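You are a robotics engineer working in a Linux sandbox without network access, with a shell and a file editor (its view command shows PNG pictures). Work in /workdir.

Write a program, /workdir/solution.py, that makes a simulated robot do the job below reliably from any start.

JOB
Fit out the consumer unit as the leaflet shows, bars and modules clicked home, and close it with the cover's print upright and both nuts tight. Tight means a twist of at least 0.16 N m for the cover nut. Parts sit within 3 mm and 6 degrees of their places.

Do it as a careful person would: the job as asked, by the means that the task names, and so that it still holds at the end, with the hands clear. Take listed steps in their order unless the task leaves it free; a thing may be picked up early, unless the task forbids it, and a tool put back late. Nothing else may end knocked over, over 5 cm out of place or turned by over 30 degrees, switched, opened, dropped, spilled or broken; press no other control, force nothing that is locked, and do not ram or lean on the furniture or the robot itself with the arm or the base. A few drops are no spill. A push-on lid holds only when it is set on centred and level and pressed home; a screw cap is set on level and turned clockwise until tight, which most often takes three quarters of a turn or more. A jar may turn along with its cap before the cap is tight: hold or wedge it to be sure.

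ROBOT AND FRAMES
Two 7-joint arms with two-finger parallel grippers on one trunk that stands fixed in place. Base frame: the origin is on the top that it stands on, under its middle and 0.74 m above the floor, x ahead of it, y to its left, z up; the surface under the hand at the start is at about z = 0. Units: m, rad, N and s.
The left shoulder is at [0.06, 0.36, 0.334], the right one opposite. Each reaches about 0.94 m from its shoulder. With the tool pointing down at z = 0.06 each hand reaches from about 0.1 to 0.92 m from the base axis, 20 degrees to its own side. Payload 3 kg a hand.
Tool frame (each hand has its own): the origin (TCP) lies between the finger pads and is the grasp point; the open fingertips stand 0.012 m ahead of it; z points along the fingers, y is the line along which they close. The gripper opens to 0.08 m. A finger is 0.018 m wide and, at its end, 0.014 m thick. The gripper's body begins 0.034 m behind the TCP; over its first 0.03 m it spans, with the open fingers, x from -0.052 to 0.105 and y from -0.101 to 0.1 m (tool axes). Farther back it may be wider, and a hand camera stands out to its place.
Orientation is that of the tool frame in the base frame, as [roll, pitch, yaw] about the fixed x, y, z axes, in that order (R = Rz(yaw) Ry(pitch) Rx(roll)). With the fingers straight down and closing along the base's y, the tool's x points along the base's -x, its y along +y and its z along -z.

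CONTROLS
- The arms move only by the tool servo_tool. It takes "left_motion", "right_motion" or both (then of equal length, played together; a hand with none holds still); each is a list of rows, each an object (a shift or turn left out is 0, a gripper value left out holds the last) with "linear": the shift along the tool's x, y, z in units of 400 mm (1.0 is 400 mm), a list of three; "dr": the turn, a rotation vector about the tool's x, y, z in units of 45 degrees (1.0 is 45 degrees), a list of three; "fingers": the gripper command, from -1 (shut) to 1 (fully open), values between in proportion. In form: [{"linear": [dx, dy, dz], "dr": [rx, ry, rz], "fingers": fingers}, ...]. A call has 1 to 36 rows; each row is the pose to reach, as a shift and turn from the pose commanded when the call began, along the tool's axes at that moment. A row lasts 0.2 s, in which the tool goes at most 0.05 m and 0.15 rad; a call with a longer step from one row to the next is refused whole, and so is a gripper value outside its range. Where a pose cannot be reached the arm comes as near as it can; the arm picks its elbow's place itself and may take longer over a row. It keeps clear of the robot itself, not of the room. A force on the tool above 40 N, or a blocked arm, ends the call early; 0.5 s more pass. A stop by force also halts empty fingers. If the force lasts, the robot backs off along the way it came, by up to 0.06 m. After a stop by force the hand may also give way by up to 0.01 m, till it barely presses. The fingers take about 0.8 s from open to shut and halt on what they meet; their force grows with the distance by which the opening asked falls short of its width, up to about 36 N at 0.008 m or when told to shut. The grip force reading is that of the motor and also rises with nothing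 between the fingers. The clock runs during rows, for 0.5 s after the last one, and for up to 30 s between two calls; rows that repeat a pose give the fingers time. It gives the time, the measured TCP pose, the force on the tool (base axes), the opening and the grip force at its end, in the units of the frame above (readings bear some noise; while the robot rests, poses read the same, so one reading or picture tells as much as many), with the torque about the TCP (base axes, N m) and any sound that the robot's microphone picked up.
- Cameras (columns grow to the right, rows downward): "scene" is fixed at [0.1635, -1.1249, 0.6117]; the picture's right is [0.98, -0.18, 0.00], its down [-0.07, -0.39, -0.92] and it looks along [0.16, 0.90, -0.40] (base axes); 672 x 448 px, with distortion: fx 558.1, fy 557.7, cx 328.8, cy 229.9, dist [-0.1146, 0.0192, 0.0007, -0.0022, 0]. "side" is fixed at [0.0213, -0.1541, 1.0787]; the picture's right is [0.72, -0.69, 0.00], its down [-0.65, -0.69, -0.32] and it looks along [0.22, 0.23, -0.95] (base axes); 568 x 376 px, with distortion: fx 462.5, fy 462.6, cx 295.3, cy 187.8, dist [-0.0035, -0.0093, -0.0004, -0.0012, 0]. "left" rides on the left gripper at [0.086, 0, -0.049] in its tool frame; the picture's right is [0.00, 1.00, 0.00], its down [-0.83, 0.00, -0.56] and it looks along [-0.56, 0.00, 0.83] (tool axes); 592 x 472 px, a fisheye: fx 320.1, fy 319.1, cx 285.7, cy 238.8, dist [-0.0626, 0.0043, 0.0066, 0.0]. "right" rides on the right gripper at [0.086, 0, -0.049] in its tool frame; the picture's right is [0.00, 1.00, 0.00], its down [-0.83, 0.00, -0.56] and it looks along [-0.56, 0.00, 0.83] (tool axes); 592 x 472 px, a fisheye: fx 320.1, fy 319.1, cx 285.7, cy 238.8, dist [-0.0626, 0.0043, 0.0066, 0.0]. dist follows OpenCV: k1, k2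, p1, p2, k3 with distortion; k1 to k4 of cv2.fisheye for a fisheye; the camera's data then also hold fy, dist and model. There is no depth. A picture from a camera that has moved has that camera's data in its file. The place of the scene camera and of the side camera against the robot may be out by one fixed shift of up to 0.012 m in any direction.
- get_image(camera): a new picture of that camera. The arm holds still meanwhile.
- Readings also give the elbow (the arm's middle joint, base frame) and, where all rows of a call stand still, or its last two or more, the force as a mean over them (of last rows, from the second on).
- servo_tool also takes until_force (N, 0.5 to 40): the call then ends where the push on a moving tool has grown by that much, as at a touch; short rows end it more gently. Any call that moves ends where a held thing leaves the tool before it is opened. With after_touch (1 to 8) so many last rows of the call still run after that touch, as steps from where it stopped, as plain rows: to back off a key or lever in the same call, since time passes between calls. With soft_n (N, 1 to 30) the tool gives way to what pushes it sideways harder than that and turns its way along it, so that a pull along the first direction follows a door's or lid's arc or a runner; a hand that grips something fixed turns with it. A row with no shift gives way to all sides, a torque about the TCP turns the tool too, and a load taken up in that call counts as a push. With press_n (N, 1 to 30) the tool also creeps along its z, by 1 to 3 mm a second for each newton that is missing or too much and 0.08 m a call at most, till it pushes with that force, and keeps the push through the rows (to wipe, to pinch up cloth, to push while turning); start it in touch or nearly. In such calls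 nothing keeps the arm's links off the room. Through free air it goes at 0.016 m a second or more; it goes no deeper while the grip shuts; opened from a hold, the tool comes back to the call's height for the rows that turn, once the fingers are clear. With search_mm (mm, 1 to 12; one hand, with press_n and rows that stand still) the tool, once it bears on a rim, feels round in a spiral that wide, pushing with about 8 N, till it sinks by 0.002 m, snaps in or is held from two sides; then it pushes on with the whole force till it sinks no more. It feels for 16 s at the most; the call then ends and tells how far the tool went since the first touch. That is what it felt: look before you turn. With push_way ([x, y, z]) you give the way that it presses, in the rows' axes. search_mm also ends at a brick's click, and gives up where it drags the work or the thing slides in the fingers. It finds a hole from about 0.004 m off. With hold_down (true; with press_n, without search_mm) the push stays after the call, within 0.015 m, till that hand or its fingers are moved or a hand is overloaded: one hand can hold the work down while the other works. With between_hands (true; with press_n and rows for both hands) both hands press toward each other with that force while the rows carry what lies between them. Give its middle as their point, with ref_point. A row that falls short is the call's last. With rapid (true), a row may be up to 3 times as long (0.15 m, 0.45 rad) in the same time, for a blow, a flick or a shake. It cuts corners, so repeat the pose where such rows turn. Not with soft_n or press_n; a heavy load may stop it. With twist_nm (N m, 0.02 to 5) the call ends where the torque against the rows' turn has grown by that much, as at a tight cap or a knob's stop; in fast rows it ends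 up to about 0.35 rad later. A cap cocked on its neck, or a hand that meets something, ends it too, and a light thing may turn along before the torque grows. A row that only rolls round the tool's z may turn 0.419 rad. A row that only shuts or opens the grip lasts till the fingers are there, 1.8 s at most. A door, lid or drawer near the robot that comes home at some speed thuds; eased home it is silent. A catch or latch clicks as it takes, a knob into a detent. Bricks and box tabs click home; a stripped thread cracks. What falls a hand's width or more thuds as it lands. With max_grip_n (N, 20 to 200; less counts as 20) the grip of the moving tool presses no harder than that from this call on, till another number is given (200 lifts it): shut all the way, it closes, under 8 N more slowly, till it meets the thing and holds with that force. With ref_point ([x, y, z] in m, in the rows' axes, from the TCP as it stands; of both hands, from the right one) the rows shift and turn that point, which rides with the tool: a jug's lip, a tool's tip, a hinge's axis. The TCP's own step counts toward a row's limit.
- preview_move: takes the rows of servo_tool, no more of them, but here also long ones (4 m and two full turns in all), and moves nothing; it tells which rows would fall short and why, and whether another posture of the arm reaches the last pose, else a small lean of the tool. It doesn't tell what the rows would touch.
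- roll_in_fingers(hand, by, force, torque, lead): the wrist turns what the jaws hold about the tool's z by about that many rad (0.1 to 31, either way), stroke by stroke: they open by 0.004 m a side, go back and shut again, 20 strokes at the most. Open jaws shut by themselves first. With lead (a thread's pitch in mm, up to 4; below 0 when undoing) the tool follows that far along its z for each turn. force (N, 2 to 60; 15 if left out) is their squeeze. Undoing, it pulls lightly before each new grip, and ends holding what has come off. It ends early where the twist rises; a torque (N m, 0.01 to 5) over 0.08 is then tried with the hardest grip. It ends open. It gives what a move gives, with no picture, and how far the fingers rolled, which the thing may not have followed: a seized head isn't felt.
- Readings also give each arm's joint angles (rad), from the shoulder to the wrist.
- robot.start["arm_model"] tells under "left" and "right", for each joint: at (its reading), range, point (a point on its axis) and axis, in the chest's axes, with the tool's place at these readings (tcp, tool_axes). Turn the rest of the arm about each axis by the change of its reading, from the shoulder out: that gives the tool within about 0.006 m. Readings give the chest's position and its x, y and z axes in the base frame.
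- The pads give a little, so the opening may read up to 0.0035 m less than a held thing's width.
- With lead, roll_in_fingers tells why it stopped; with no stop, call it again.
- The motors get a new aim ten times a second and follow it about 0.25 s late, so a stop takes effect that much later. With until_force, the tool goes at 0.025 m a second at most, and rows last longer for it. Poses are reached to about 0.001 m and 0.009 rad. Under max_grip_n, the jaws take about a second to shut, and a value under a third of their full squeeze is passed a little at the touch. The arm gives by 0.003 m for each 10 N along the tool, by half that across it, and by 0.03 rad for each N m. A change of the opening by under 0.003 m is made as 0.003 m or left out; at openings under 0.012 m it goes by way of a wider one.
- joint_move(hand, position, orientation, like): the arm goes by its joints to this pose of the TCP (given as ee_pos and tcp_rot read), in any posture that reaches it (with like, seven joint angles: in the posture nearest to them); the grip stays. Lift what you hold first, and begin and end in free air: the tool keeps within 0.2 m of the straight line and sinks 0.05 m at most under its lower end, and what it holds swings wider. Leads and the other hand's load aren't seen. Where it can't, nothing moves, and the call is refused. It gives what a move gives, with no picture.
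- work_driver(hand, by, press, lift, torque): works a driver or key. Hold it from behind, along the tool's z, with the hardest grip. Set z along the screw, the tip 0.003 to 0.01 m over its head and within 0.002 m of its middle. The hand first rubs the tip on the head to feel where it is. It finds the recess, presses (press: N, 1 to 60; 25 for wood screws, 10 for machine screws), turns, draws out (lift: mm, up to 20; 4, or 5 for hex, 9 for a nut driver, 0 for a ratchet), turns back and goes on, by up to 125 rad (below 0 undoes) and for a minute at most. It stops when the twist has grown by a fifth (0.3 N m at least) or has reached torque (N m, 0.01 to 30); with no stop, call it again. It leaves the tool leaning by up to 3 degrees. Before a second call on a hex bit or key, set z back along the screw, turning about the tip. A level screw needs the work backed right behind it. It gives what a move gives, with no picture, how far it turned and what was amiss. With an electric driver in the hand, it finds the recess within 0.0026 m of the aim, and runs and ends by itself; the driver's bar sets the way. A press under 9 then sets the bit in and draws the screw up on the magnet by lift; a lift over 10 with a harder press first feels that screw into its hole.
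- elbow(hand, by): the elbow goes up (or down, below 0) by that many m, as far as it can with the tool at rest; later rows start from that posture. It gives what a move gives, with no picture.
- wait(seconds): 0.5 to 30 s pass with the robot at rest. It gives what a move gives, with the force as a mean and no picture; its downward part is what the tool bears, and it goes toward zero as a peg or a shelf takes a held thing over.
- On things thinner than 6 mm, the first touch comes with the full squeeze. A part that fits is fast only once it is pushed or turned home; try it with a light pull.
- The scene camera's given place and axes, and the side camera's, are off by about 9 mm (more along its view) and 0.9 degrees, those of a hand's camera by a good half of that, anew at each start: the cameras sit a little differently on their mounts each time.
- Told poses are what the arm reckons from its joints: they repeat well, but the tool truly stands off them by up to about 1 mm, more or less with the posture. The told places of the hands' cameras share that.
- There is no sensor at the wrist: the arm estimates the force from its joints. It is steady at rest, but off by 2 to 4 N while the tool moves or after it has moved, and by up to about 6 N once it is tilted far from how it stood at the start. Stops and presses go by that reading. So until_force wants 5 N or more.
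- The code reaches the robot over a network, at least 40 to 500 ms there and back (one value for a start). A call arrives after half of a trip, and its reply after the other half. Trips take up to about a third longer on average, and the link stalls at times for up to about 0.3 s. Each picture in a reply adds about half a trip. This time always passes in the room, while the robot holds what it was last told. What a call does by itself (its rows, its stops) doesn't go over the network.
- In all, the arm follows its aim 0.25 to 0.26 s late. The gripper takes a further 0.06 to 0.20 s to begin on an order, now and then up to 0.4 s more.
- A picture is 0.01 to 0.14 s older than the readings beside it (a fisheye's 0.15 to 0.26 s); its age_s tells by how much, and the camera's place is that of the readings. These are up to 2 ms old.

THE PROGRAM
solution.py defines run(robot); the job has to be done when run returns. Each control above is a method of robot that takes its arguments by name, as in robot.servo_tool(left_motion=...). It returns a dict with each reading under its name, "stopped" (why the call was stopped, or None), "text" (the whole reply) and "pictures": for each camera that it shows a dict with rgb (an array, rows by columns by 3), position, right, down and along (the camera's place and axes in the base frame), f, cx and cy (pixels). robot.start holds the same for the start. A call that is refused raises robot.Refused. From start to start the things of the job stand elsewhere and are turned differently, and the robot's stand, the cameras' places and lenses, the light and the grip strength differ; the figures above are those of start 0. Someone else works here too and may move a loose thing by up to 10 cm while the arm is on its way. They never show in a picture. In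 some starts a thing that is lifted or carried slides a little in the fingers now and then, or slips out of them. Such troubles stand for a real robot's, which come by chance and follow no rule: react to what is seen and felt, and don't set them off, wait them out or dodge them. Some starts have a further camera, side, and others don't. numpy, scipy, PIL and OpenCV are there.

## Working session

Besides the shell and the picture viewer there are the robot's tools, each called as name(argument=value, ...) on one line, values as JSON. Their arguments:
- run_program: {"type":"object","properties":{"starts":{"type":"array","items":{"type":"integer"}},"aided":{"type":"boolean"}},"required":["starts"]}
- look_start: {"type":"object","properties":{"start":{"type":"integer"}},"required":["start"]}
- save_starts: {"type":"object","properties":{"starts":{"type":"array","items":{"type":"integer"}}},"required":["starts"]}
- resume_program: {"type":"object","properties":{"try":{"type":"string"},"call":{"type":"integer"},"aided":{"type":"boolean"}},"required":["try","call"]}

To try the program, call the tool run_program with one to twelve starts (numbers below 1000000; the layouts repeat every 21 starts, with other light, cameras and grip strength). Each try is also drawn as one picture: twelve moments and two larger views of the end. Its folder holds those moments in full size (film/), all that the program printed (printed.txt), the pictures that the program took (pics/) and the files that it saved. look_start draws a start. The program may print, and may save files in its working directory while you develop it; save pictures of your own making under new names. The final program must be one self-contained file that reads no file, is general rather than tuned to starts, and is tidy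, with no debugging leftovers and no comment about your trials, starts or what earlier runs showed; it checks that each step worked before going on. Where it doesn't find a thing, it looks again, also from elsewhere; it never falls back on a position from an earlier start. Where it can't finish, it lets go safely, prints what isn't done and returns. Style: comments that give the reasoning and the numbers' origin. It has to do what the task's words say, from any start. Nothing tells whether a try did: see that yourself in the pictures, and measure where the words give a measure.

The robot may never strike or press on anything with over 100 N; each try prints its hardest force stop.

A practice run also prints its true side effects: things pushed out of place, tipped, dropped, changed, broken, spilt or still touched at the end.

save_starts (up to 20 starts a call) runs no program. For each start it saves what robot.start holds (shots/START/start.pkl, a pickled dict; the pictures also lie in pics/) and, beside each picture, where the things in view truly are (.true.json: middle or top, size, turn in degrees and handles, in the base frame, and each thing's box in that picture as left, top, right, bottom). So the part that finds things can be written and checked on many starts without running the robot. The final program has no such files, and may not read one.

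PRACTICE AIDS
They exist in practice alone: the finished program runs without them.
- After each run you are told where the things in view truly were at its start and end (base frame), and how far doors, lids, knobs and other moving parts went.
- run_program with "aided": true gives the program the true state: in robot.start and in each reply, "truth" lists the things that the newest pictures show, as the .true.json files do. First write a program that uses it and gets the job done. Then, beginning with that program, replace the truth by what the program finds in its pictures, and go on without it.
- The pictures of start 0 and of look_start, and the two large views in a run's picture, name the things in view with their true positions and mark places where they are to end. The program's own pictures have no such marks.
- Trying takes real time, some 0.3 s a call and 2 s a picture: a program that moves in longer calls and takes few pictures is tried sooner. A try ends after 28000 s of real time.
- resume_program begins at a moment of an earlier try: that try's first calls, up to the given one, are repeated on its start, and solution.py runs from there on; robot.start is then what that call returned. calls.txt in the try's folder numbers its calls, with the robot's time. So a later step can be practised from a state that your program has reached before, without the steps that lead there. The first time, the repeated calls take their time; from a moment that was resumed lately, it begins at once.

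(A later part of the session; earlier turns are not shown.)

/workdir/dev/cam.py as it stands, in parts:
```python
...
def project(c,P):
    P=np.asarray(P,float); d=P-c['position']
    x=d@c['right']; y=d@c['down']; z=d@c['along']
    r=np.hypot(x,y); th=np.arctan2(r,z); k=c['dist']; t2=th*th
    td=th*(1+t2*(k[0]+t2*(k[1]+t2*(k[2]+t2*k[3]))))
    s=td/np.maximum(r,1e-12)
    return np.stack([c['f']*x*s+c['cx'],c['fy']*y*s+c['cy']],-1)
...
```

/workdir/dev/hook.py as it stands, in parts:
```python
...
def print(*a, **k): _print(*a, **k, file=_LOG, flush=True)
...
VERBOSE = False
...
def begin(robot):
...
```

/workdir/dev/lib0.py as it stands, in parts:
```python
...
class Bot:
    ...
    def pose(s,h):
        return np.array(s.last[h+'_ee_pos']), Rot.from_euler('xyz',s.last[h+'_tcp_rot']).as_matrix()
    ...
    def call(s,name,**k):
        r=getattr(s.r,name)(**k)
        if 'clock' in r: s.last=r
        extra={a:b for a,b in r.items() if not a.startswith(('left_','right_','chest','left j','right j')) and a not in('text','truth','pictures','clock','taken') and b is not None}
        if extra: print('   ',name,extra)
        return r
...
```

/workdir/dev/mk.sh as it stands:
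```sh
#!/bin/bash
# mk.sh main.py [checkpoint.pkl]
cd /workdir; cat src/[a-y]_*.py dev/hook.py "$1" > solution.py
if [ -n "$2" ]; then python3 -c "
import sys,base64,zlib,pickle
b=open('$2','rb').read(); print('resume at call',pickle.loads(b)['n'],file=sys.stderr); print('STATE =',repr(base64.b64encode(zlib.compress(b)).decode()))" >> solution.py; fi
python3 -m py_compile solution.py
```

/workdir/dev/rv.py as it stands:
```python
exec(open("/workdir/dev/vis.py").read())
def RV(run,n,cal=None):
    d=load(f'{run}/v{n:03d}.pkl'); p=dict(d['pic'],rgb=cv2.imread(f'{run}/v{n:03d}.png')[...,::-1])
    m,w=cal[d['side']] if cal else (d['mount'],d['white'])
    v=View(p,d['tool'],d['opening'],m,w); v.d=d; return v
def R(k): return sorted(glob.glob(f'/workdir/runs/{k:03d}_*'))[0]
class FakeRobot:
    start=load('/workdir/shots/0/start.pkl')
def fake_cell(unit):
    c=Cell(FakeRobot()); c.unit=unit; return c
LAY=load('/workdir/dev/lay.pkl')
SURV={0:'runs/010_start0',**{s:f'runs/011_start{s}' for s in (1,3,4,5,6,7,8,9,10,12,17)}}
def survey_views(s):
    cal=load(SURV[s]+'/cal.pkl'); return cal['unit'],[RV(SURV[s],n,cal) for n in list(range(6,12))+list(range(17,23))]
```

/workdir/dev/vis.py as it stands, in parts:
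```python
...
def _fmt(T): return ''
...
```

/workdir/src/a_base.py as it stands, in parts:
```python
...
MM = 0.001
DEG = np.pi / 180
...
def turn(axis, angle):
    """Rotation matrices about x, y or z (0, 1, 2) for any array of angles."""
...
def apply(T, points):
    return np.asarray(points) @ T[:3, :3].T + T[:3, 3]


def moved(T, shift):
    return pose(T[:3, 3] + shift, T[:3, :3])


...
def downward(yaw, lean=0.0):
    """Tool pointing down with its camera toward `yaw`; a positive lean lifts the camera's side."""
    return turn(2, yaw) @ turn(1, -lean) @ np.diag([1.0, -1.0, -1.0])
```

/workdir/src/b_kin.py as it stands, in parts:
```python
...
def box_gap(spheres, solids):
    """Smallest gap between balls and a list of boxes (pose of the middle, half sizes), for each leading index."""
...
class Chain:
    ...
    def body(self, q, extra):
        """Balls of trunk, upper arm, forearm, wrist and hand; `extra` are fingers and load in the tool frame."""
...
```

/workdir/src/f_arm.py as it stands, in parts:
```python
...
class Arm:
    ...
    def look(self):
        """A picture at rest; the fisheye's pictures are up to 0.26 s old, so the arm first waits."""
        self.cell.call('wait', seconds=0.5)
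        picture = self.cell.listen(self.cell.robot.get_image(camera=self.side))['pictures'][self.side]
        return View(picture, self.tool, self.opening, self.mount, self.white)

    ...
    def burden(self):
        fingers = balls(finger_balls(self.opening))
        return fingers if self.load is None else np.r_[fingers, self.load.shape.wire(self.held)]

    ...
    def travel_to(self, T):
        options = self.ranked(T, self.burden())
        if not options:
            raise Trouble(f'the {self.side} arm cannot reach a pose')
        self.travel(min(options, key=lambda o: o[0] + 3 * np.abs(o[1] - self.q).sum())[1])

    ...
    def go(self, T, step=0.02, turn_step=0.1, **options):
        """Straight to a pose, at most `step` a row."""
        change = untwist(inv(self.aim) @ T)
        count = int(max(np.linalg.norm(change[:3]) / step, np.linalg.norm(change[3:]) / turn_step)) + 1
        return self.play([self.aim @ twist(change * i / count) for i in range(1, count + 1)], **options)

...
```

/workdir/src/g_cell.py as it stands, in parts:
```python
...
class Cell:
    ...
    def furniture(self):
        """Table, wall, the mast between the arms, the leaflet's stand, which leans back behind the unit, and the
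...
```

```bash
cd /workdir && cat > dev/m3.py <<'E'
def run(robot):
    global VERBOSE
    cell = begin(robot); VERBOSE = 1
    a = cell.right
    cell.call('wait', seconds=0.5); a.aim = a.tool
    for x, y, z in ((0.45, -0.28, 0.25), (0.45, -0.1, 0.25), (0.45, 0.05, 0.25), (0.5, -0.2, 0.35), (0.42, -0.2, 0.2), (0.5, 0.0, 0.35)):
        a.travel_to(pose((x, y, z), downward(np.pi, -15 * DEG))); a.look()
    def gap():
        b = a.chain.body(a.q[None], a.burden())
        return [round(box_gap(k, [cell.furniture()[4]])[0] * 1000, 1) for k in b[2:]]
    a.travel_to(pose((0.48, -0.18, 0.14), downward(np.pi)))
    for yaw in (180, -160, -135, -110, -90, 160, 135, 110):
        a.go(pose((0.5, -0.18, 0.14), downward(yaw * DEG)))
        T = a.aim
        a.go(moved(T, (gap()[2] / 830 - 0.03, 0, 0)), step=0.005, until_force=10)
        a.go(moved(a.aim, (0.06, 0, 0)), step=0.002, until_force=8)
        print('model gap', gap(), _fmt(a.tool), a.force, a.torque)
        a.go(T, step=0.01)
E
dev/mk.sh dev/m3.py runs/036_start5/ck_17.pkl
```

```text
resume at call 861
```

resume_program(try="036_start5", call=871, aided=true)

```text
start 5: the program ran to its end; ended at 1555 s after 52 calls; force stops 0; side effects: cu nut is still touched; picture: runs/039_start5/film.png
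truly, at the start (base frame, m): cable inlet middle [0.231, -0.102, 0.012], turned -75.0 degrees; cable inlet middle [0.238, -0.186, 0.012], turned -95.0 degrees; comb busbar middle [0.485, -0.37, 0.015], turned -90.0 degrees; consumer unit cover middle [0.378, 0.26, 0.028], turned -89.0 degrees; neutral bar middle [0.174, 0.113, 0.011], turned -67.0 degrees; earth bar middle [0.225, 0.254, 0.011], turned -84.0 degrees; red main switch middle [0.377, -0.443, 0.037], turned -91.0 degrees; yellow trip switch middle [0.375, -0.313, 0.037], turned -94.0 degrees; purple marked breaker middle [0.265, -0.448, 0.037], turned -92.0 degrees; blue marked breaker middle [0.15, -0.178, 0.037], turned -85.0 degrees; blue marked breaker middle [0.27, -0.499, 0.037], turned -105.0 degrees; black marked breaker middle [0.238, -0.301, 0.037], turned -93.0 degrees; green marked breaker middle [0.165, -0.538, 0.037], turned -116.0 degrees; green marked breaker middle [0.258, -0.39, 0.037], turned -85.0 degrees; stair timer module middle [0.383, -0.368, 0.035], turned -93.0 degrees; blank module middle [0.405, -0.503, 0.033], turned -72.0 degrees
truly, at the end (base frame, m): cable inlet middle [0.271, -0.04, 0.033], turned -90.0 degrees; cable inlet middle [0.271, -0.16, 0.033], turned -90.0 degrees; consumer unit cover middle [0.36, -0.1, 0.073], turned -90.0 degrees; red main switch middle [0.36, -0.001, 0.059], turned -90.0 degrees; yellow trip switch middle [0.36, -0.037, 0.059], turned -90.0 degrees; purple marked breaker middle [0.36, -0.064, 0.059], turned -90.0 degrees; blue marked breaker middle [0.36, -0.082, 0.059], turned -90.0 degrees; blue marked breaker middle [0.36, -0.1, 0.059], turned -90.0 degrees; black marked breaker middle [0.36, -0.118, 0.059], turned -90.0 degrees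; green marked breaker middle [0.36, -0.154, 0.059], turned -90.0 degrees; green marked breaker middle [0.36, -0.136, 0.059], turned -90.0 degrees; stair timer module middle [0.36, -0.172, 0.057], turned -90.0 degrees; blank module middle [0.36, -0.19, 0.055], turned -90.0 degrees; blank module middle [0.36, -0.208, 0.055], turned -90.0 degrees; cover nut middle [0.5, -0.179, 0.126], turned 150.0 degrees; cover nut middle [0.36, -0.233, 0.092], turned -29.0 degrees
```

```bash
cd /workdir && cat runs/039_start5/log.txt; ls runs/039_start5/
```

```text
   v89   v90   v91   v92   v93   v94model gap [np.float64(129.6), np.float64(54.7), np.float64(-23.6)] [ 632.9 -180.   141.2] yaw -179.9 tilt 0.3 [ 0.1 -0.7  2.2] [-0.03  0.09 -0.06]
model gap [np.float64(128.8), np.float64(54.2), np.float64(-24.6)] [ 633.  -179.6  140.3] yaw -159.9 tilt 0.3 [-1.3 -0.8 -0.1] [-0.03 -0.1  -0.05]
model gap [np.float64(149.6), np.float64(75.6), np.float64(-24.8)] [ 605.2 -179.6  140.2] yaw -134.9 tilt 0.3 [-0.2 -1.   0. ] [ 0.02  0.07 -0.01]
model gap [np.float64(165.8), np.float64(92.4), np.float64(-24.8)] [ 585.4 -179.9  139.9] yaw -109.9 tilt 0.3 [ 0.6 -0.1 -0.7] [0.06 0.03 0.02]
model gap [np.float64(170.0), np.float64(96.7), np.float64(-25.1)] [ 579.7 -179.6  140. ] yaw -90.2 tilt 0.3 [ 0.8 -0.6 -0.7] [ 0.11  0.18 -0.02]
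model gap [np.float64(129.7), np.float64(54.4), np.float64(-23.8)] [ 631.4 -179.6  140.4] yaw 160.2 tilt 0.1 [ 1.1 -0.2  0.9] [ 0.09  0.24 -0.03]
model gap [np.float64(151.6), np.float64(76.4), np.float64(-23.9)] [ 605.1 -179.8  140.4] yaw 135.2 tilt 0.1 [0.6 0.5 0. ] [-0.07  0.12 -0.01]
model gap [np.float64(167.6), np.float64(92.5), np.float64(-24.8)] [ 584.9 -180.3  139.8] yaw 109.8 tilt 0.2 [ 0.7 -0.9 -0.4] [ 0.02  0.17 -0.05]
calls.txt
film
film.png
log.txt
pics
printed.txt
solution.py
v089.pkl
v089.png
v090.pkl
v090.png
v091.pkl
v091.png
v092.pkl
v092.png
v093.pkl
v093.png
v094.pkl
v094.png
```

```bash
cd /workdir && cat > dev/m3.py <<'E'
def run(robot):
    global VERBOSE
    print(robot.start['text'])
    for c in ('scene', 'side', 'right', 'left'):
        try: robot.get_image(camera=c)
        except Exception as e: print(e)
E
dev/mk.sh dev/m3.py
cat > dev/t53.py <<'E'
exec(open("dev/rv.py").read())
from scipy.optimize import minimize
vs=[RV('runs/039_start5',n) for n in range(89,95)]; unit=vs[0].d['unit']
S,Tt=np.meshgrid(np.arange(240,-240,-1.)*MM,np.arange(380,-30,-1.)*MM)
inner=(abs(S)<0.19)&(Tt>0.01)&(Tt<0.3)
def rect(v,x,lean):
    P=apply(pose((x,unit[1,3],0),turn(1,lean*DEG)),np.stack([0*S,S,Tt],-1).reshape(-1,3))
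    u=v.project(P).reshape(*S.shape,2).astype(np.float32)
    ok=(u[...,0]>3)&(u[...,0]<v.rgb.shape[1]-3)&(u[...,1]>3)&(u[...,1]<v.rgb.shape[0]*0.65)
    return cv2.remap(v.rgb.astype(np.float32),u[...,0],u[...,1],cv2.INTER_LINEAR),ok
def score(x,lean):
    R=[rect(v,x,lean) for v in vs]; G=[(cv2.GaussianBlur(i.mean(2),(0,0),2)-cv2.GaussianBlur(i.mean(2),(0,0),10),o&inner) for i,o in R]
    return np.mean([np.corrcoef(a[o&p],b[o&p])[0,1] for (a,o),(b,p) in itertools.combinations(G,2) if (o&p).sum()>5000])
best=max(((score(x,l),x,l) for x in (0.52,0.53,0.54,0.55,0.56) for l in (31,34,37,40)))
r=minimize(lambda p:-score(p[0]/1000,p[1]),(best[1]*1000,best[2]),method='Nelder-Mead',options=dict(xatol=0.2,fatol=1e-3,initial_simplex=np.array([best[1]*1000,best[2]])+np.array([(0,0),(4,0),(0,1.5)])))
print(best,r.x,r.fun)
ims=[rect(v,r.x[0]/1000,r.x[1])[0][...,::-1] for v in vs]
cv2.imwrite('view/a.png',np.hstack(ims[:3]))
E
python3 dev/t53.py
```

```text
(np.float64(0.8694062808870384), 0.53, 31) [529.97    31.5534] -0.8723055899418216[ WARN:0@5.928] global loadsave.cpp:1063 imwrite_ Unsupported depth image for selected encoder is fallbacked to CV_8U.
```

resume_program(try="036_start6", call=133, aided=true)

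```text
start 6: the program ran to its end; ended at 297 s after 4 calls; force stops 1, the hardest at 58 N; side effects: none; picture: runs/040_start6/film.png
truly, at the start (base frame, m): cable inlet middle [0.165, 0.042, 0.012], turned -95.0 degrees; cable inlet middle [0.221, 0.144, 0.012], turned -112.0 degrees; comb busbar middle [0.485, -0.17, 0.015], turned -90.0 degrees; consumer unit cover middle [0.4, 0.431, 0.028], turned -93.0 degrees; neutral bar middle [0.254, 0.352, 0.011], turned -118.0 degrees; earth bar middle [0.188, 0.44, 0.011], turned -101.0 degrees; red main switch middle [0.378, -0.241, 0.037], turned -78.0 degrees; yellow trip switch middle [0.379, -0.099, 0.037], turned -101.0 degrees; purple marked breaker middle [0.143, -0.126, 0.037], turned -57.0 degrees; blue marked breaker middle [0.272, -0.078, 0.037], turned -110.0 degrees; blue marked breaker middle [0.193, -0.288, 0.037], turned -111.0 degrees; black marked breaker middle [0.25, -0.219, 0.037], turned -118.0 degrees; green marked breaker middle [0.281, -0.366, 0.037], turned -88.0 degrees; green marked breaker middle [0.269, -0.149, 0.037], turned -96.0 degrees; stair timer module middle [0.386, -0.156, 0.035], turned -88.0 degrees; blank module middle [0.302, -0.299, 0.033], turned -100.0 degrees
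truly, at the end (base frame, m): cable inlet middle [0.165, 0.042, 0.012], turned -95.0 degrees; cable inlet middle [0.221, 0.144, 0.012], turned -112.0 degrees; comb busbar middle [0.485, -0.17, 0.015], turned -90.0 degrees; consumer unit cover middle [0.4, 0.431, 0.028], turned -93.0 degrees; neutral bar middle [0.422, 0.16, 0.036], turned 90.0 degrees; earth bar middle [0.203, 0.337, 0.011], turned -62.0 degrees; red main switch middle [0.378, -0.241, 0.037], turned -78.0 degrees; yellow trip switch middle [0.379, -0.099, 0.037], turned -101.0 degrees; purple marked breaker middle [0.143, -0.126, 0.037], turned -57.0 degrees; blue marked breaker middle [0.272, -0.078, 0.037], turned -110.0 degrees; blue marked breaker middle [0.193, -0.288, 0.037], turned -111.0 degrees; black marked breaker middle [0.25, -0.219, 0.037], turned -118.0 degrees; green marked breaker middle [0.281, -0.366, 0.037], turned -88.0 degrees; green marked breaker middle [0.269, -0.149, 0.037], turned -96.0 degrees; stair timer module middle [0.386, -0.156, 0.035], turned -88.0 degrees; blank module middle [0.302, -0.299, 0.033], turned -100.0 degrees
```

```bash
cd /workdir && cut -c1-400 runs/040_start6/log.txt | grep -v truth | head -40; ls runs/040_start6/pics
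```

```text
clock: 294.1
left_ee_pos: [0.1387, 0.8128, 0.5241]
left_tcp_rot: [-3.141, 0.003, -1.744]
left_ft_force: [1.7, 1.3, -0.5]
left_ft_torque: [-0.14, 0.3, -0.08]
left_gripper_width: 0.0
left_grip_force: 21.9
left_joint angles: [-1.344, -0.302, -0.045, 1.904, -0.012, 1.538, 0.01]
left_elbow: [0.0527, 0.3458, 0.66]
right_ee_pos: [0.5058, -0.127, 0.1218]
right_tcp_rot: [-2.913, -0.402, 2.112]
right_ft_force: [-0.1, -0.3, 1.5]
right_ft_torque: [0.02, -0.08, 0.04]
right_gripper_width: 0.0801
right_grip_force: 0.1
right_joint angles: [-0.061, 0.389, 0.449, 2.169, 0.227, 0.934, 1.203]
right_elbow: [0.2499, -0.3359, 0.5981]
chest position: [-0.0001, 0.0001, 0.3338]
chest axes: [[1.0, 0.0002, 0.0], [-0.0002, 1.0, 0.0], [0.0, 0.0, 1.0]]
stops so far: 1, the hardest at 58 N
stopped (right hand): the force on the tool passed its limit at 58 N (the readings are from after the stop); the commanded pose is now the measured one
163_scene.json
163_scene.png
164_side.json
164_side.png
165_right.json
165_right.png
166_left.json
166_left.png
```

View /workdir/view/a.png

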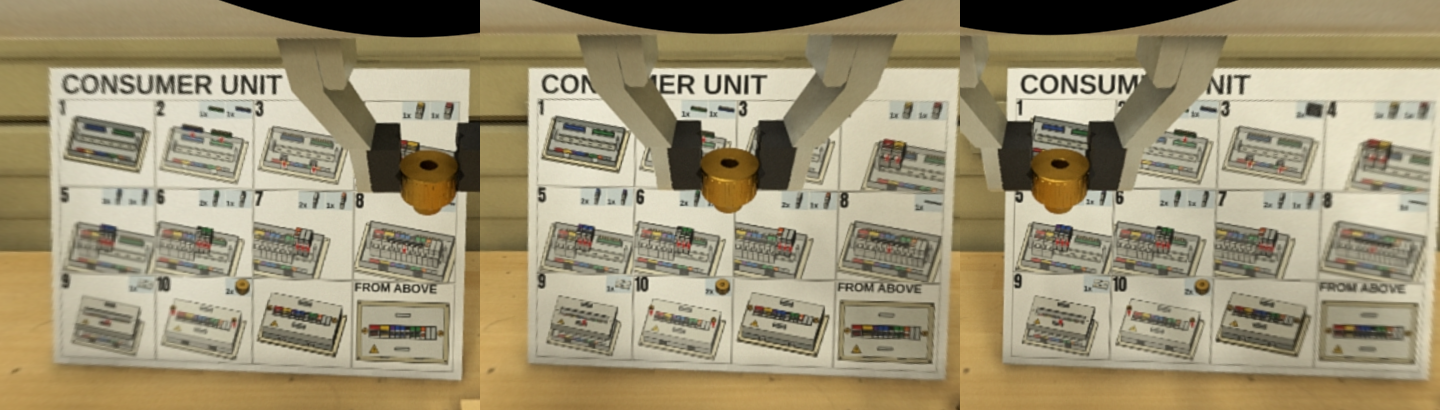

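```bash
cd /workdir && python3 -c "
import cv2,numpy as np
d='runs/040_start6/pics/'
a=cv2.imread(d+'163_scene.png')[0:300,0:340]
b=cv2.imread(d+'164_side.png'); c=cv2.imread(d+'165_right.png')
f=lambda b: cv2.resize(b,(int(520*b.shape[1]/b.shape[0]),520),interpolation=cv2.INTER_CUBIC)
cv2.imwrite('view/a.png',np.hstack([f(a),f(b),f(c)]))
"; ls runs/039_start5/film
```

```text
00_1416s.png
01_1416s.png
02_1416s.png
03_1496s.png
04_1496s.png
05_1496s.png
06_1496s.png
07_1496s.png
08_1496s.png
09_1555s.png
10_1555s.png
11_1555s.png
```

View /workdir/view/a.png

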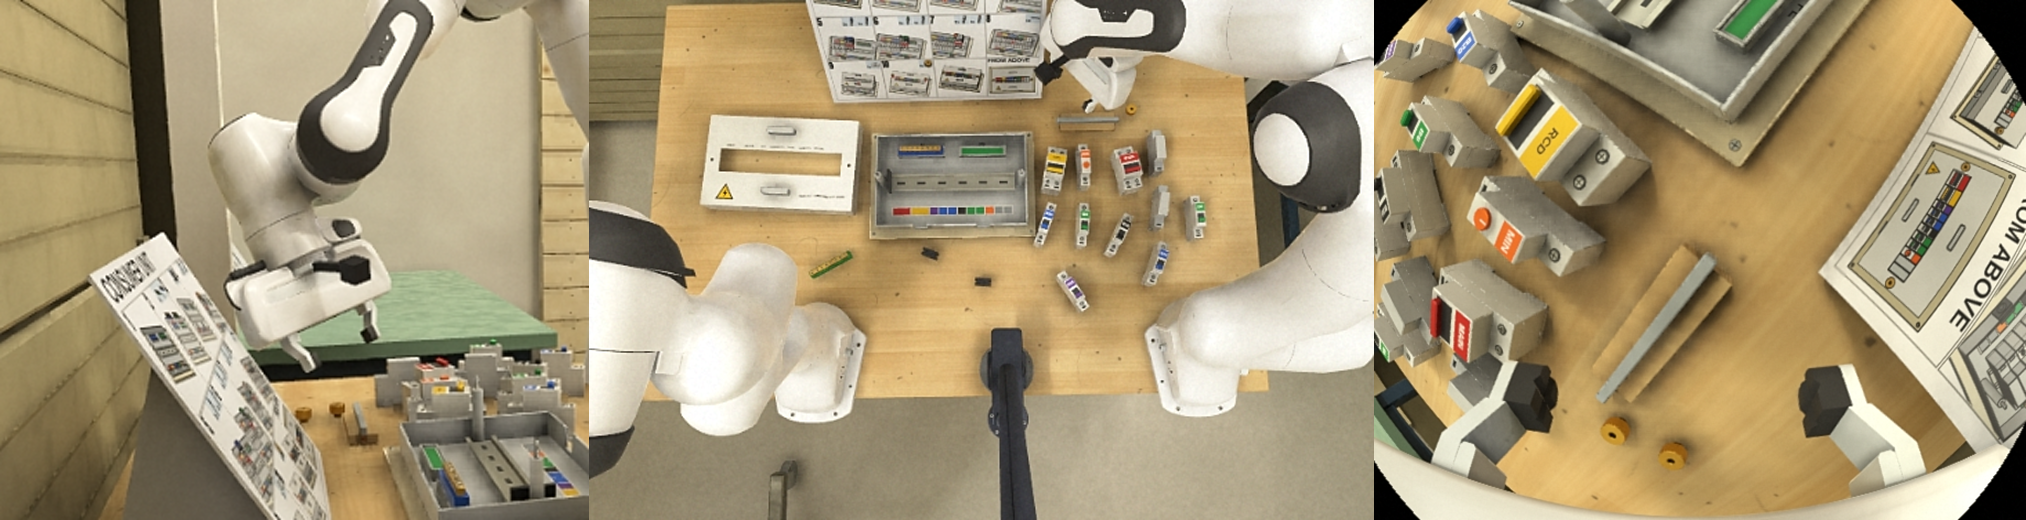

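```bash
cd /workdir && python3 -c "
import cv2,numpy as np
d='runs/039_start5/film/'
a=[cv2.imread(d+f) for f in ('00_1416s.png','03_1496s.png','09_1555s.png')]; print(a[0].shape)
h,w=a[0].shape[:2]
cv2.imwrite('view/a.png',np.hstack([cv2.resize(x[int(h*.2):int(h*.85),int(w*.5):],None,fx=1.7,fy=1.7,interpolation=cv2.INTER_CUBIC) for x in a]))
"
```

```text
(400, 640, 3)
```

View /workdir/view/a.png

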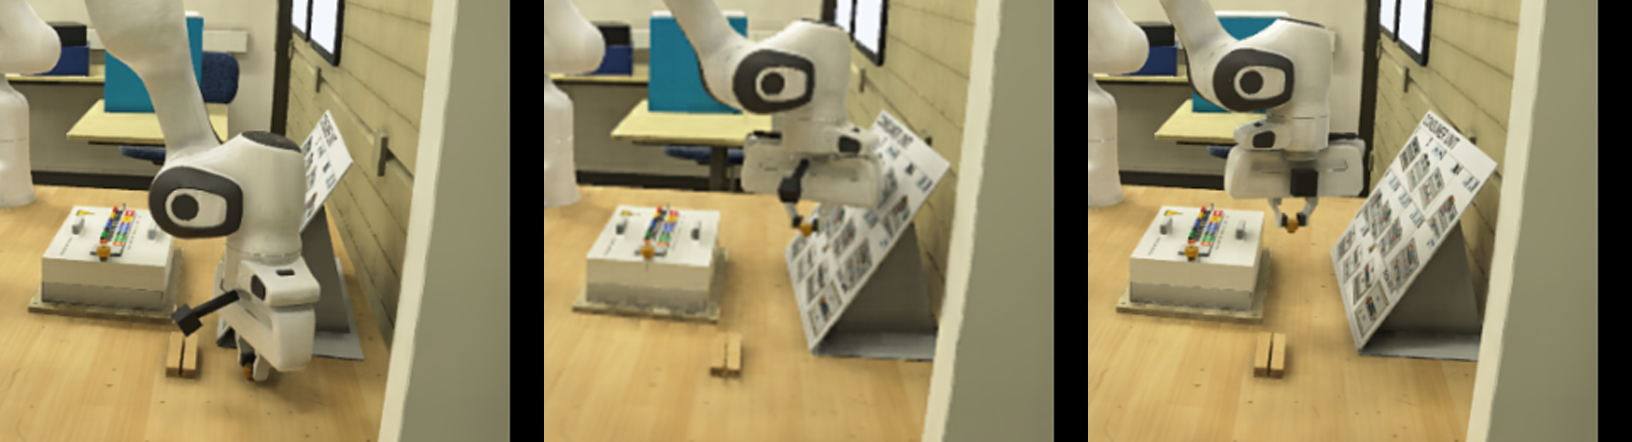

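```bash
cd /workdir && cat src/c_model.py src/d_vision.py
```

```text
# ---------------------------------------------------------------- the things of the job

# Colours of upward faces after white balance, with the floor of the case as 1.
PAINT = {'case': (1, 1, 1), 'light': (1.28, 1.28, 1.28), 'white': (1.45, 1.45, 1.45), 'dark': (0.44, 0.44, 0.44),
         'black': (0.36, 0.35, 0.35), 'hole': (0.25, 0.24, 0.23), 'slate': (0.92, 0.93, 0.96),
         'red': (1.1, 0.38, 0.35), 'yellow': (1.33, 1.07, 0.27), 'purple': (0.65, 0.46, 0.9), 'blue': (0.35, 0.6, 1.2),
         'green': (0.35, 0.87, 0.47), 'orange': (1.42, 0.73, 0.39), 'navy': (0.27, 0.33, 0.62), 'moss': (0.28, 0.56, 0.26),
         'brass': (1.25, 1.0, 0.5), 'copper': (1.1, 0.5, 0.18), 'nut': (1.1, 0.78, 0.25),
         'knurl': (1.35, 0.87, 0.22), 'bore': (0.22, 0.14, 0.04), 'wood': (1.0, 0.84, 0.57), 'board': (1.0, 0.93, 0.78), 'hidden': (0, 0, 0)}
PAINTS = list(PAINT)
COLOURS = np.array([PAINT[name] for name in PAINTS], np.float32)
SIDE_SHADE = np.array([0.63, 0.61, 0.56])  # upright faces get less light, partly off the wood

# All measures are in mm, taken from calibrated hand-camera pictures. In a thing's own frame x runs to the
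# right and y away from the viewer as the leaflet shows it, and z = 0 is its underside.
PITCH = 18.0
RAIL_SEAT, POCKET_SEAT, NOTCH_SEAT = 22.0, 25.0, 21.0
SHOULDER, NOSE, LEVER = 44.5, 66.0, 73.0
STUD_X, POST_TOP, STUD_TOP = 134.0, 78.0, 92.0
POCKET_X, POCKET_Y, NOTCH_X, WALL_Y, SLOT_Y = 60.0, 62.0, 60.0, -88.5, -36.5
WALL_TOP, COVER_TOP, NUT_TOP, TOOTH = 45.0, 37.6, 18.0, 10.0
# The leaflet's row, from the end stop to the right; the strip in the case repeats it.
ROW = [('red', -99), ('yellow', -63), ('purple', -36), ('blue', -18), ('blue', 0), ('black', 18), ('green', 36),
       ('green', 54), ('orange', 72), ('blank', 90), ('blank', 108)]


def block(paint, x, y, half_x, half_y, z0, z1, round_=False, edges=True):
    return x - half_x, y - half_y, z0, x + half_x, y + half_y, z1, PAINTS.index(paint), round_, edges


def patch(paint, x, y, half_x, half_y, z, round_=False, edges=True):
    return block(paint, x, y, half_x, half_y, z - 0.1, z, round_, edges)


class Shape:
    """Upright boxes and cylinders with their paint: enough to predict a picture and to keep clear of the thing."""

    def __init__(self, blocks):
        self.rows = rows = np.array(blocks, float)
        self.low, self.high = rows[:, :3] * MM, rows[:, 3:6] * MM
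        self.paint, self.round, self.edged = rows[:, 6].astype(int), rows[:, 7] > 0, rows[:, 8] > 0
        self.middle, self.half = (self.low + self.high) / 2, (self.high - self.low) / 2
        self.bulky = self.half[:, 2] > 0.5 * MM
        self.radius = np.linalg.norm(np.abs(self.middle) + self.half, axis=1).max()
        self.least, self.most = self.low.min(axis=0), self.high.max(axis=0)
        self.centre, self.size = (self.least + self.most) / 2, self.most - self.least

    def shifted(self, by):
        return self.rows + np.r_[by / MM, by / MM, 0, 0, 0]

    def solids(self, T):
        return [(T @ pose(m), h) for m, h in zip(self.middle[self.bulky], self.half[self.bulky])]

    def bounds(self, T):
        return T @ pose(self.centre), self.size / 2

    def resting(self, R):
        """The pose in which the shape, turned by R, lies on the table with its middle over the origin."""
        return pose(UP * (np.abs(R[2]) @ self.size / 2), R) @ pose(-self.centre)

    def wire(self, T):
        """Points along the edges of the box around the whole shape, as balls without size."""
        ticks = np.array(list(itertools.product(np.linspace(0, 1, 7), repeat=3)))
        ticks = ticks[(ticks % 1 == 0).sum(axis=1) >= 2]
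        points = self.least + self.size * ticks
        return np.c_[apply(T, points), np.zeros(len(points))]

    def cast(self, origin, rays):
        """Distance, paint and surface normal where rays (in the shape's frame) first meet it."""
        origin = np.broadcast_to(origin, rays.shape)
        rays = np.where(np.abs(rays) < 1e-9, 1e-9, rays)
        a, b = (self.low - origin[:, None]) / rays[:, None], (self.high - origin[:, None]) / rays[:, None]
        enter, leave = np.minimum(a, b), np.maximum(a, b)
        if self.round.any():
            off, way = origin[:, None, :2] - self.middle[self.round, :2], rays[:, None, :2]
            square = (way ** 2).sum(-1)
            mid = -(off * way).sum(-1) / square
            spare = (self.half[self.round, 0] ** 2 - ((off + mid[..., None] * way) ** 2).sum(-1)) / square
            span = np.sign(spare) * np.sqrt(np.abs(spare))
            enter[:, self.round, :2], leave[:, self.round, :2] = (mid - span)[..., None], (mid + span)[..., None]
        near = enter.max(axis=2)
        near[(near > leave.min(axis=2)) | (near < 0)] = np.inf
        every, first = np.arange(len(rays)), near.argmin(axis=1)
        face = np.eye(3)[enter[every, first].argmax(axis=1)]
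        return near[every, first], self.paint[first], -face * np.sign(rays)

    def outline(self, eye, step):
        """Points along the edges and their directions; a cylinder's flanks are where `eye` sees them."""
        points, ways = [], []
        for m, h, is_round, bulky in zip(*(a[self.edged] for a in (self.middle, self.half, self.round, self.bulky))):
            lines = []
            if is_round:
                angles = np.linspace(0, 2 * np.pi, max(8, int(2 * np.pi * h[0] / step)), endpoint=False)
                radial = np.c_[np.cos(angles), np.sin(angles), 0 * angles]
                for level in (1, -1)[:1 + bulky]:
                    points.append(m + radial * h[0] + level * UP * h[2])
                    ways.append(np.cross(UP, radial))
                across = np.cross(UP, eye - m)
                lines = [(m + s * h[0] * across / np.linalg.norm(across), 2) for s in (-1, 1) if bulky]
            else:
                for signs in itertools.product((-1, 0, 1), repeat=3):
                    if signs.count(0) == 1 and (bulky or signs[2] == 1):
                        lines.append((m + h * signs, signs.index(0)))
            for centre, axis in lines:
                count = int(np.clip(2 * h[axis] / step, 1, 30))
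                way = np.tile(np.eye(3)[axis], (count, 1))
                points.append(centre + way * ((np.arange(count) + 1) / (count + 1) * 2 - 1)[:, None] * h[axis])
                ways.append(way)
        return np.concatenate(points), np.concatenate(ways)


def module_shape(colour):
    poles = (-PITCH / 2, PITCH / 2) if colour in ('red', 'yellow') else (0,)
    half = len(poles) * PITCH / 2 - 0.2
    blocks = [block('light', 0, 0, half, 41, 6, SHOULDER), block('light', 0, 0, half, 22.5, SHOULDER, NOSE)]
    blocks += [block('light', 0, y, half, 11.5, 0, 6, edges=False) for y in (-29.5, 29.5)]
    blocks += [patch('hole', x, SLOT_Y, 4.25, 1.75, SHOULDER + 0.15) for x in poles]
    if colour == 'blank':
        return Shape(blocks)
    blocks += [patch('dark', x, y, 3.75, 3.75, SHOULDER + 0.4, True) for x in poles for y in (32, -28.5)]
    blocks.append(patch(colour, 0, 13.5, half - 0.75, 7.5, NOSE + 0.9))
    if colour == 'orange':
        return Shape(blocks + [block(colour, 0, -8, 6, 6, NOSE, 70, True)])
    return Shape(blocks + [patch('dark', 0, -7, half - 2.5, 9, NOSE + 0.9),
                           block(colour, 0, -11.75, half - 2.8, 3.25, NOSE, LEVER, edges=False)])


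def unit_shape():
    blocks = [block('board', 0, 0, 157, 102, 0, 12, edges=False), block('case', 0, 0, 142, 87, 12, 15, edges=False),
              block('case', 0, -WALL_Y, 145, 1.5, 12, 45), block('case', 0, WALL_Y, 47, 1.5, 12, 45),
              block('case', 2, 0, 120, 12.5, 15, 20.5, edges=False), block('black', -119.5, 0, 2, 21, 15, 49, edges=False),
              patch('white', 0, -55, 117.5, 8, 15.2, edges=False)]
    for s, colour in ((-1, 'blue'), (1, 'green')):
        blocks += [block('case', s * 143.5, 0, 1.5, 87, 12, 45), block('case', s * 109, WALL_Y, 36, 1.5, 12, 45),
                   block('case', s * NOTCH_X, WALL_Y, 13, 1.5, 12, NOTCH_SEAT, edges=False),
                   block('case', 2, s * 15, 120, 2.5, 15, 27.5, edges=False),
                   block('light', s * STUD_X, 0, 6, 6, 15, POST_TOP, True, False),
                   block('light', s * STUD_X, 0, 2.5, 2.5, POST_TOP, STUD_TOP, True, False),
                   block('case', s * POCKET_X, POCKET_Y, 44, 8, 15, POCKET_SEAT, edges=False),
                   patch(colour, s * POCKET_X, POCKET_Y, 41, 6, POCKET_SEAT + 0.1)]
        for r in (-1, 1):
            blocks += [block('case', s * POCKET_X, POCKET_Y + r * 9.25, 46.5, 1.25, 15, 28, edges=False),
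                       block('case', s * POCKET_X + r * 45.25, POCKET_Y, 1.25, 8, 15, 28, edges=False)]
    blocks += [patch('dark', x, 0, 8, 2.5, 20.6) for x in range(-100, 101, 40)]
    blocks += [patch('slate' if colour == 'blank' else colour, x, -55, 17 if x < -50 else 8, 7, 15.3) for colour, x in ROW]
    return Shape(blocks)


def bar_shape(colour):
    return Shape([block(colour, 0, 0, 43, 7, 0, 14), block('brass', 0, 0, 40, 4, 14, 22)])


def cover_shape():
    blocks = [patch('yellow', -100, -68, 7, 7, COVER_TOP + 0.2, True, False)]
    for s in (-1, 1):
        blocks += [block('white', 0, s * 56.8, 145.5, 33.6, COVER_TOP - 3, COVER_TOP),
                   block('white', s * 131.85, 0, 13.65, 23.2, COVER_TOP - 3, COVER_TOP),
                   block('white', 0, s * 88.9, 145.5, 1.5, 0, COVER_TOP - 3, edges=False),
                   block('white', s * 144, 0, 1.5, 87, 0, COVER_TOP - 3, edges=False),
                   block('light', 0, s * 60, 26, 6, COVER_TOP, 56),
                   patch('hole', s * STUD_X, 0, 3.5, 3.5, COVER_TOP + 0.1, True)]
    return Shape(blocks)


MODULES, BARS = list(dict(ROW)), ['neutral', 'earth']
SHAPES = {colour: module_shape(colour) for colour in MODULES}
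SHAPES.update(
    unit=unit_shape(), cover=cover_shape(), neutral=bar_shape('navy'), earth=bar_shape('moss'),
    inlet=Shape([block('black', 0, y, 15.2, 2.3, 0.9, 24) for y in (-4.5, 4.5)] + [block('black', 0, 0, 12, 2.2, 0.9, 24)]),
    comb=Shape([block('slate', 0, 0, 62, 4, 10, 21)] + [block('copper', x, 0, 3.2, 0.9, 0, 10) for x in range(-54, 55, 18)]),
    holder=Shape([block('wood', 0, y, 57, 8, -5, TOOTH, edges=False) for y in (-10, 10)]),
    nut=Shape([block('knurl', 0, 0, 10, 10, 6, NUT_TOP, True), block('knurl', 0, 0, 5.3, 5.3, 0, 6, True),
               patch('nut', 0, 0, 9.9, 9.9, NUT_TOP + 0.05, True, False), patch('bore', 0, 0, 2.8, 2.8, NUT_TOP + 0.1, True),
               patch('bore', 0, 0, 2.8, 2.8, 0, True)]))
TABLE = Shape([block('wood', 400, 0, 450, 750, -40, 0, edges=False)])


def hand_shape(opening):
    """What the hand hides from its own camera, with a little to spare."""
    y = opening / MM / 2
    return Shape([block('hidden', 0, 0, 22, 104, -100, -32)]
                 + [block('hidden', 0, s * (y + 7.5), 10.5, 8.3, -12, 13.5) for s in (-1, 1)]
                 + [block('hidden', 0, s * (y + 15), 12, 14, -36, -7) for s in (-1, 1)])


# ---------------------------------------------------------------- pictures

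def tone(colour):
    """Brightness, red-green and blue-green as logarithms, so that shade shifts only the first, which counts less."""
    return (np.log(colour + 0.06) @ np.array([[0.16, 1, 0], [0.16, -1, -1], [0.16, 0, 1]])).astype(np.float32)


class View:
    """One fisheye picture with the camera's pose, and the hand that it shows."""

    def __init__(self, picture, tool, opening, mount, white):
        self.rgb = picture['rgb'].astype(np.float32)
        self.told = pose(picture['position'], np.array([picture['right'], picture['down'], picture['along']]).T)
        self.focal, self.centre = np.array([picture['f'], picture['fy']]), np.array([picture['cx'], picture['cy']])
        self.lens = np.r_[np.asarray(picture['dist'])[::-1], 1]
        self.tool, self.hand = tool, (hand_shape(opening), tool)
        self.correct(mount, white)
        pixels = np.dstack(np.meshgrid(np.arange(0, 592, 8), np.arange(0, 472, 8))).reshape(-1, 2) + 3.5
        clear = self.shows(pixels) & np.isinf(trace([self.hand], self, self.rays(pixels))[0])
        clear = cv2.resize(clear.reshape(59, 74).astype(np.float32), self.rgb.shape[1::-1], interpolation=cv2.INTER_NEAREST)
        self.clear = cv2.erode(clear, np.ones((11, 11)))  # 1 where the picture shows the room, not the hand

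    def correct(self, mount, white):
        self.T = self.told @ mount
        self.eye = self.T[:3, 3]
        self.image = (self.rgb / white).astype(np.float32)
        self.tones = tone(self.image)

    def project(self, points):
        p = (points - self.eye) @ self.T[:3, :3]
        off_axis = np.hypot(p[..., 0], p[..., 1]) + 1e-12
        angle = np.arctan2(off_axis, p[..., 2])
        return p[..., :2] * (angle * np.polyval(self.lens, angle ** 2) / off_axis)[..., None] * self.focal + self.centre

    def rays(self, pixels):
        xy = (pixels - self.centre) / self.focal
        bent = np.hypot(xy[:, 0], xy[:, 1]) + 1e-12
        angle = bent
        for _ in range(6):
            angle = bent / np.polyval(self.lens, angle ** 2)
        return np.c_[xy * (np.sin(angle) / bent)[:, None], np.cos(angle)] @ self.T[:3, :3].T

    def shows(self, pixels):
        """Inside the frame and inside the lens's circle (radius about 310 pixels)."""
        return (((pixels > 4) & (pixels < np.array(self.rgb.shape[1::-1]) - 5)).all(axis=-1)
                & (np.linalg.norm(pixels - self.centre, axis=-1) < 300))


def sample(image, pixels):
    rows = pixels.reshape(-1, pixels.shape[-2], 2).astype(np.float32)
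    values = cv2.remap(image, rows, None, cv2.INTER_LINEAR, borderMode=cv2.BORDER_REPLICATE)
    return values.reshape(pixels.shape[:-1] + image.shape[2:])


def trace(scene, view, rays):
    """Distance, paint and expected colour along a view's rays into a list of (shape, pose)."""
    depth, paint, facing_up = np.full(len(rays), np.inf), np.full(len(rays), PAINTS.index('hidden')), np.zeros((len(rays), 1))
    for shape, T in scene:
        near = np.flatnonzero(np.linalg.norm(np.cross(rays, T[:3, 3] - view.eye), axis=1) < shape.radius)
        d, p, normal = shape.cast(apply(inv(T), view.eye), rays[near] @ T[:3, :3])
        hit = d < depth[near]
        depth[near[hit]], paint[near[hit]], facing_up[near[hit]] = d[hit], p[hit], normal[hit] @ T[2:3, :3].T
    # Right under the hand, upward faces get less than half of the light.
    x, y, z = apply(inv(view.tool), view.eye + np.minimum(depth, 1)[:, None] * rays).T
    light = 1 - 0.55 * np.exp(-(x / 0.025) ** 2 - (y / 0.08) ** 2 - (z / 0.06) ** 2)
    return depth, paint, tone(COLOURS[paint] * np.where(facing_up > 0.6, light[:, None], SIDE_SHADE))


class Edges:
    """The edge points of a shape that a view should show, each with the step in colour expected across it."""

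    def __init__(self, view, shape, T, others):
        self.view = view
        eye = apply(inv(T), view.eye)
        points, ways = shape.outline(eye, max(2 * MM, np.linalg.norm(eye) / 60))
        pixels = view.project(apply(T, points))
        along = view.project(apply(T, points + ways * MM)) - pixels
        length = np.linalg.norm(along, axis=1)
        keep = view.shows(pixels) & (length > 0.25)
        points, pixels, across = points[keep], pixels[keep], (along[:, ::-1] * [1, -1] / (length[:, None] + 1e-9))[keep]
        probes = pixels + np.array([-2.2, -0.3, 0.3, 2.2])[:, None, None] * across
        scene = [(shape, T), view.hand, (TABLE, np.eye(4))] + others
        depth, paint, colour = (a.reshape((4, len(points)) + a.shape[1:])
                                for a in trace(scene, view, view.rays(probes.reshape(-1, 2))))
        step = colour[2] - colour[1]
        size = np.linalg.norm(step, axis=1)
        wide = np.linalg.norm(colour[3] - colour[0] - step, axis=1) < 0.5 * size
        bare = depth[1:3].min(axis=0) > np.linalg.norm(points - eye, axis=1) - 2 * MM
        keep = bare & wide & (size > 0.17) & (paint != PAINTS.index('hidden')).all(axis=0)
        self.points, self.across, self.step, self.size = points[keep], across[keep], step[keep], size[keep]

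    def likeness(self, seen):
        """0 to 1: how well steps in colour (edge points on the last axis but one) match the expected ones."""
        match = (seen * self.step).sum(axis=-1) / self.size
        cosine = match / (np.linalg.norm(seen, axis=-1) + 1e-6)
        return np.clip(match / (0.35 * self.size), 0, 1) * np.clip(2.5 * cosine - 0.75, 0, 1)

    def support(self, poses, reach=2.0):
        """For each pose, the share of the edges that the picture has within about `reach` pixels."""
        pixels = self.view.project(np.einsum('nij,kj->nki', poses[:, :3, :3], self.points) + poses[:, None, :3, 3])
        tones = cv2.GaussianBlur(self.view.tones, (0, 0), 0.4 * reach)
        return self.likeness(sample(tones, pixels + reach * self.across) - sample(tones, pixels - reach * self.across)).mean(axis=1)

    def offsets(self, T, reach):
        """How many pixels each edge lies off its predicted place, and how far to trust that."""
        steps = np.arange(-reach - 2.5, reach + 2.51, 0.5)
        lines = self.view.project(apply(T, self.points)) + steps[:, None, None] * self.across
        profile = sum(sample(self.view.image, lines + k * self.across[:, ::-1] * [1, -1]) for k in (-1, 0, 1)) / 3
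        slope = np.linalg.norm(gaussian_filter1d(profile, 1.8, axis=0, order=1, mode='nearest'), axis=-1)
        before, top, after = slope[3:-5], slope[4:-4], slope[5:-3]
        trust = (top > before) * (top >= after) * self.likeness(tone(profile[8:]) - tone(profile[:-8]))
        best = (trust * np.sqrt(top) * np.exp(-0.5 * (steps[4:-4, None] / reach) ** 2)).argmax(axis=0)
        before, top, after, trust = (a[best, np.arange(len(best))] for a in (before, top, after, trust))
        between = np.clip(0.5 * (before - after) / np.minimum(before - 2 * top + after, -1e-9), -1, 1)
        return steps[best + 4] + 0.5 * between, trust * np.clip(top / 0.06, 0, 1)


def fit(views, shape, T, others, spread, reaches=(5, 3, 2, 1.5), frame=None, start=None):
    """Move a shape's pose, from T or from `start`, till its edges lie on those in the views.

    `spread` is how far T may be off in shift and turn, in the axes of `frame` (the thing's own if left out).
    Returns the pose and the share of its edges found there.
    """
    frame = T if frame is None else frame
    spread = np.asarray(spread, float)
    change = np.zeros(6) if start is None else untwist(inv(frame) @ start @ inv(T) @ frame) / spread

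    def placed(v):
        return frame @ twist(v * spread) @ inv(frame) @ T

    for reach in reaches:
        edges = [e for e in (Edges(view, shape, placed(change), others) for view in views) if len(e.points)]
        if sum(len(e.points) for e in edges) < 8:
            return T, 0.0
        offset, trust = np.concatenate([e.offsets(placed(change), reach) for e in edges], axis=1)

        def positions(v):
            return np.concatenate([(e.view.project(apply(placed(v), e.points)) * e.across).sum(axis=1) for e in edges])

        slopes = (np.array([positions(change + 0.01 * d) for d in np.eye(6)]) - positions(change)).T / 0.01
        step = np.zeros(6)
        for scale in reach * np.array([1, 0.5, 0.35, 0.3, 0.3]):
            # Neighbouring points share their errors, so each counts as if it were good to 1.5 pixels.
            weight = trust / (1 + ((offset - slopes @ step) / scale) ** 2) ** 2 / 1.5 ** 2
            step = np.linalg.solve(slopes.T * weight @ slopes + np.eye(6), slopes.T * weight @ offset - change)
        change = change + step
    T = placed(change)
    return T, np.average([e.support(T[None])[0] for e in edges], weights=[len(e.points) for e in edges])


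def scan(views, shape, T, others, shifts, reach=3.0, frame=None):
    """The best of many changes (rows of shift and turn, in `frame`) to a pose, as a start for fit."""
    frame = T if frame is None else frame
    changes = np.tile(np.eye(4), (len(shifts), 1, 1))
    changes[:, :3, :3], changes[:, :3, 3] = Rotation.from_rotvec(shifts[:, 3:]).as_matrix(), shifts[:, :3]
    poses = frame @ changes @ (inv(frame) @ T)
    edges = [Edges(view, shape, T, others) for view in views]
    score = np.zeros(len(poses)) + sum(e.support(poses, reach) * len(e.points) for e in edges if len(e.points))
    return poses[(score * (1 - 0.05 * np.abs(shifts[:, :3]).sum(axis=1) / np.abs(shifts[:, :3]).max())).argmax()]


def grid(x=(0,), y=(0,), z=(0,), roll=(0,), pitch=(0,), yaw=(0,)):
    """All combinations of shifts (mm) and turns (degrees)."""
    return np.array(list(itertools.product(x, y, z, roll, pitch, yaw))) * ([MM] * 3 + [DEG] * 3)
```

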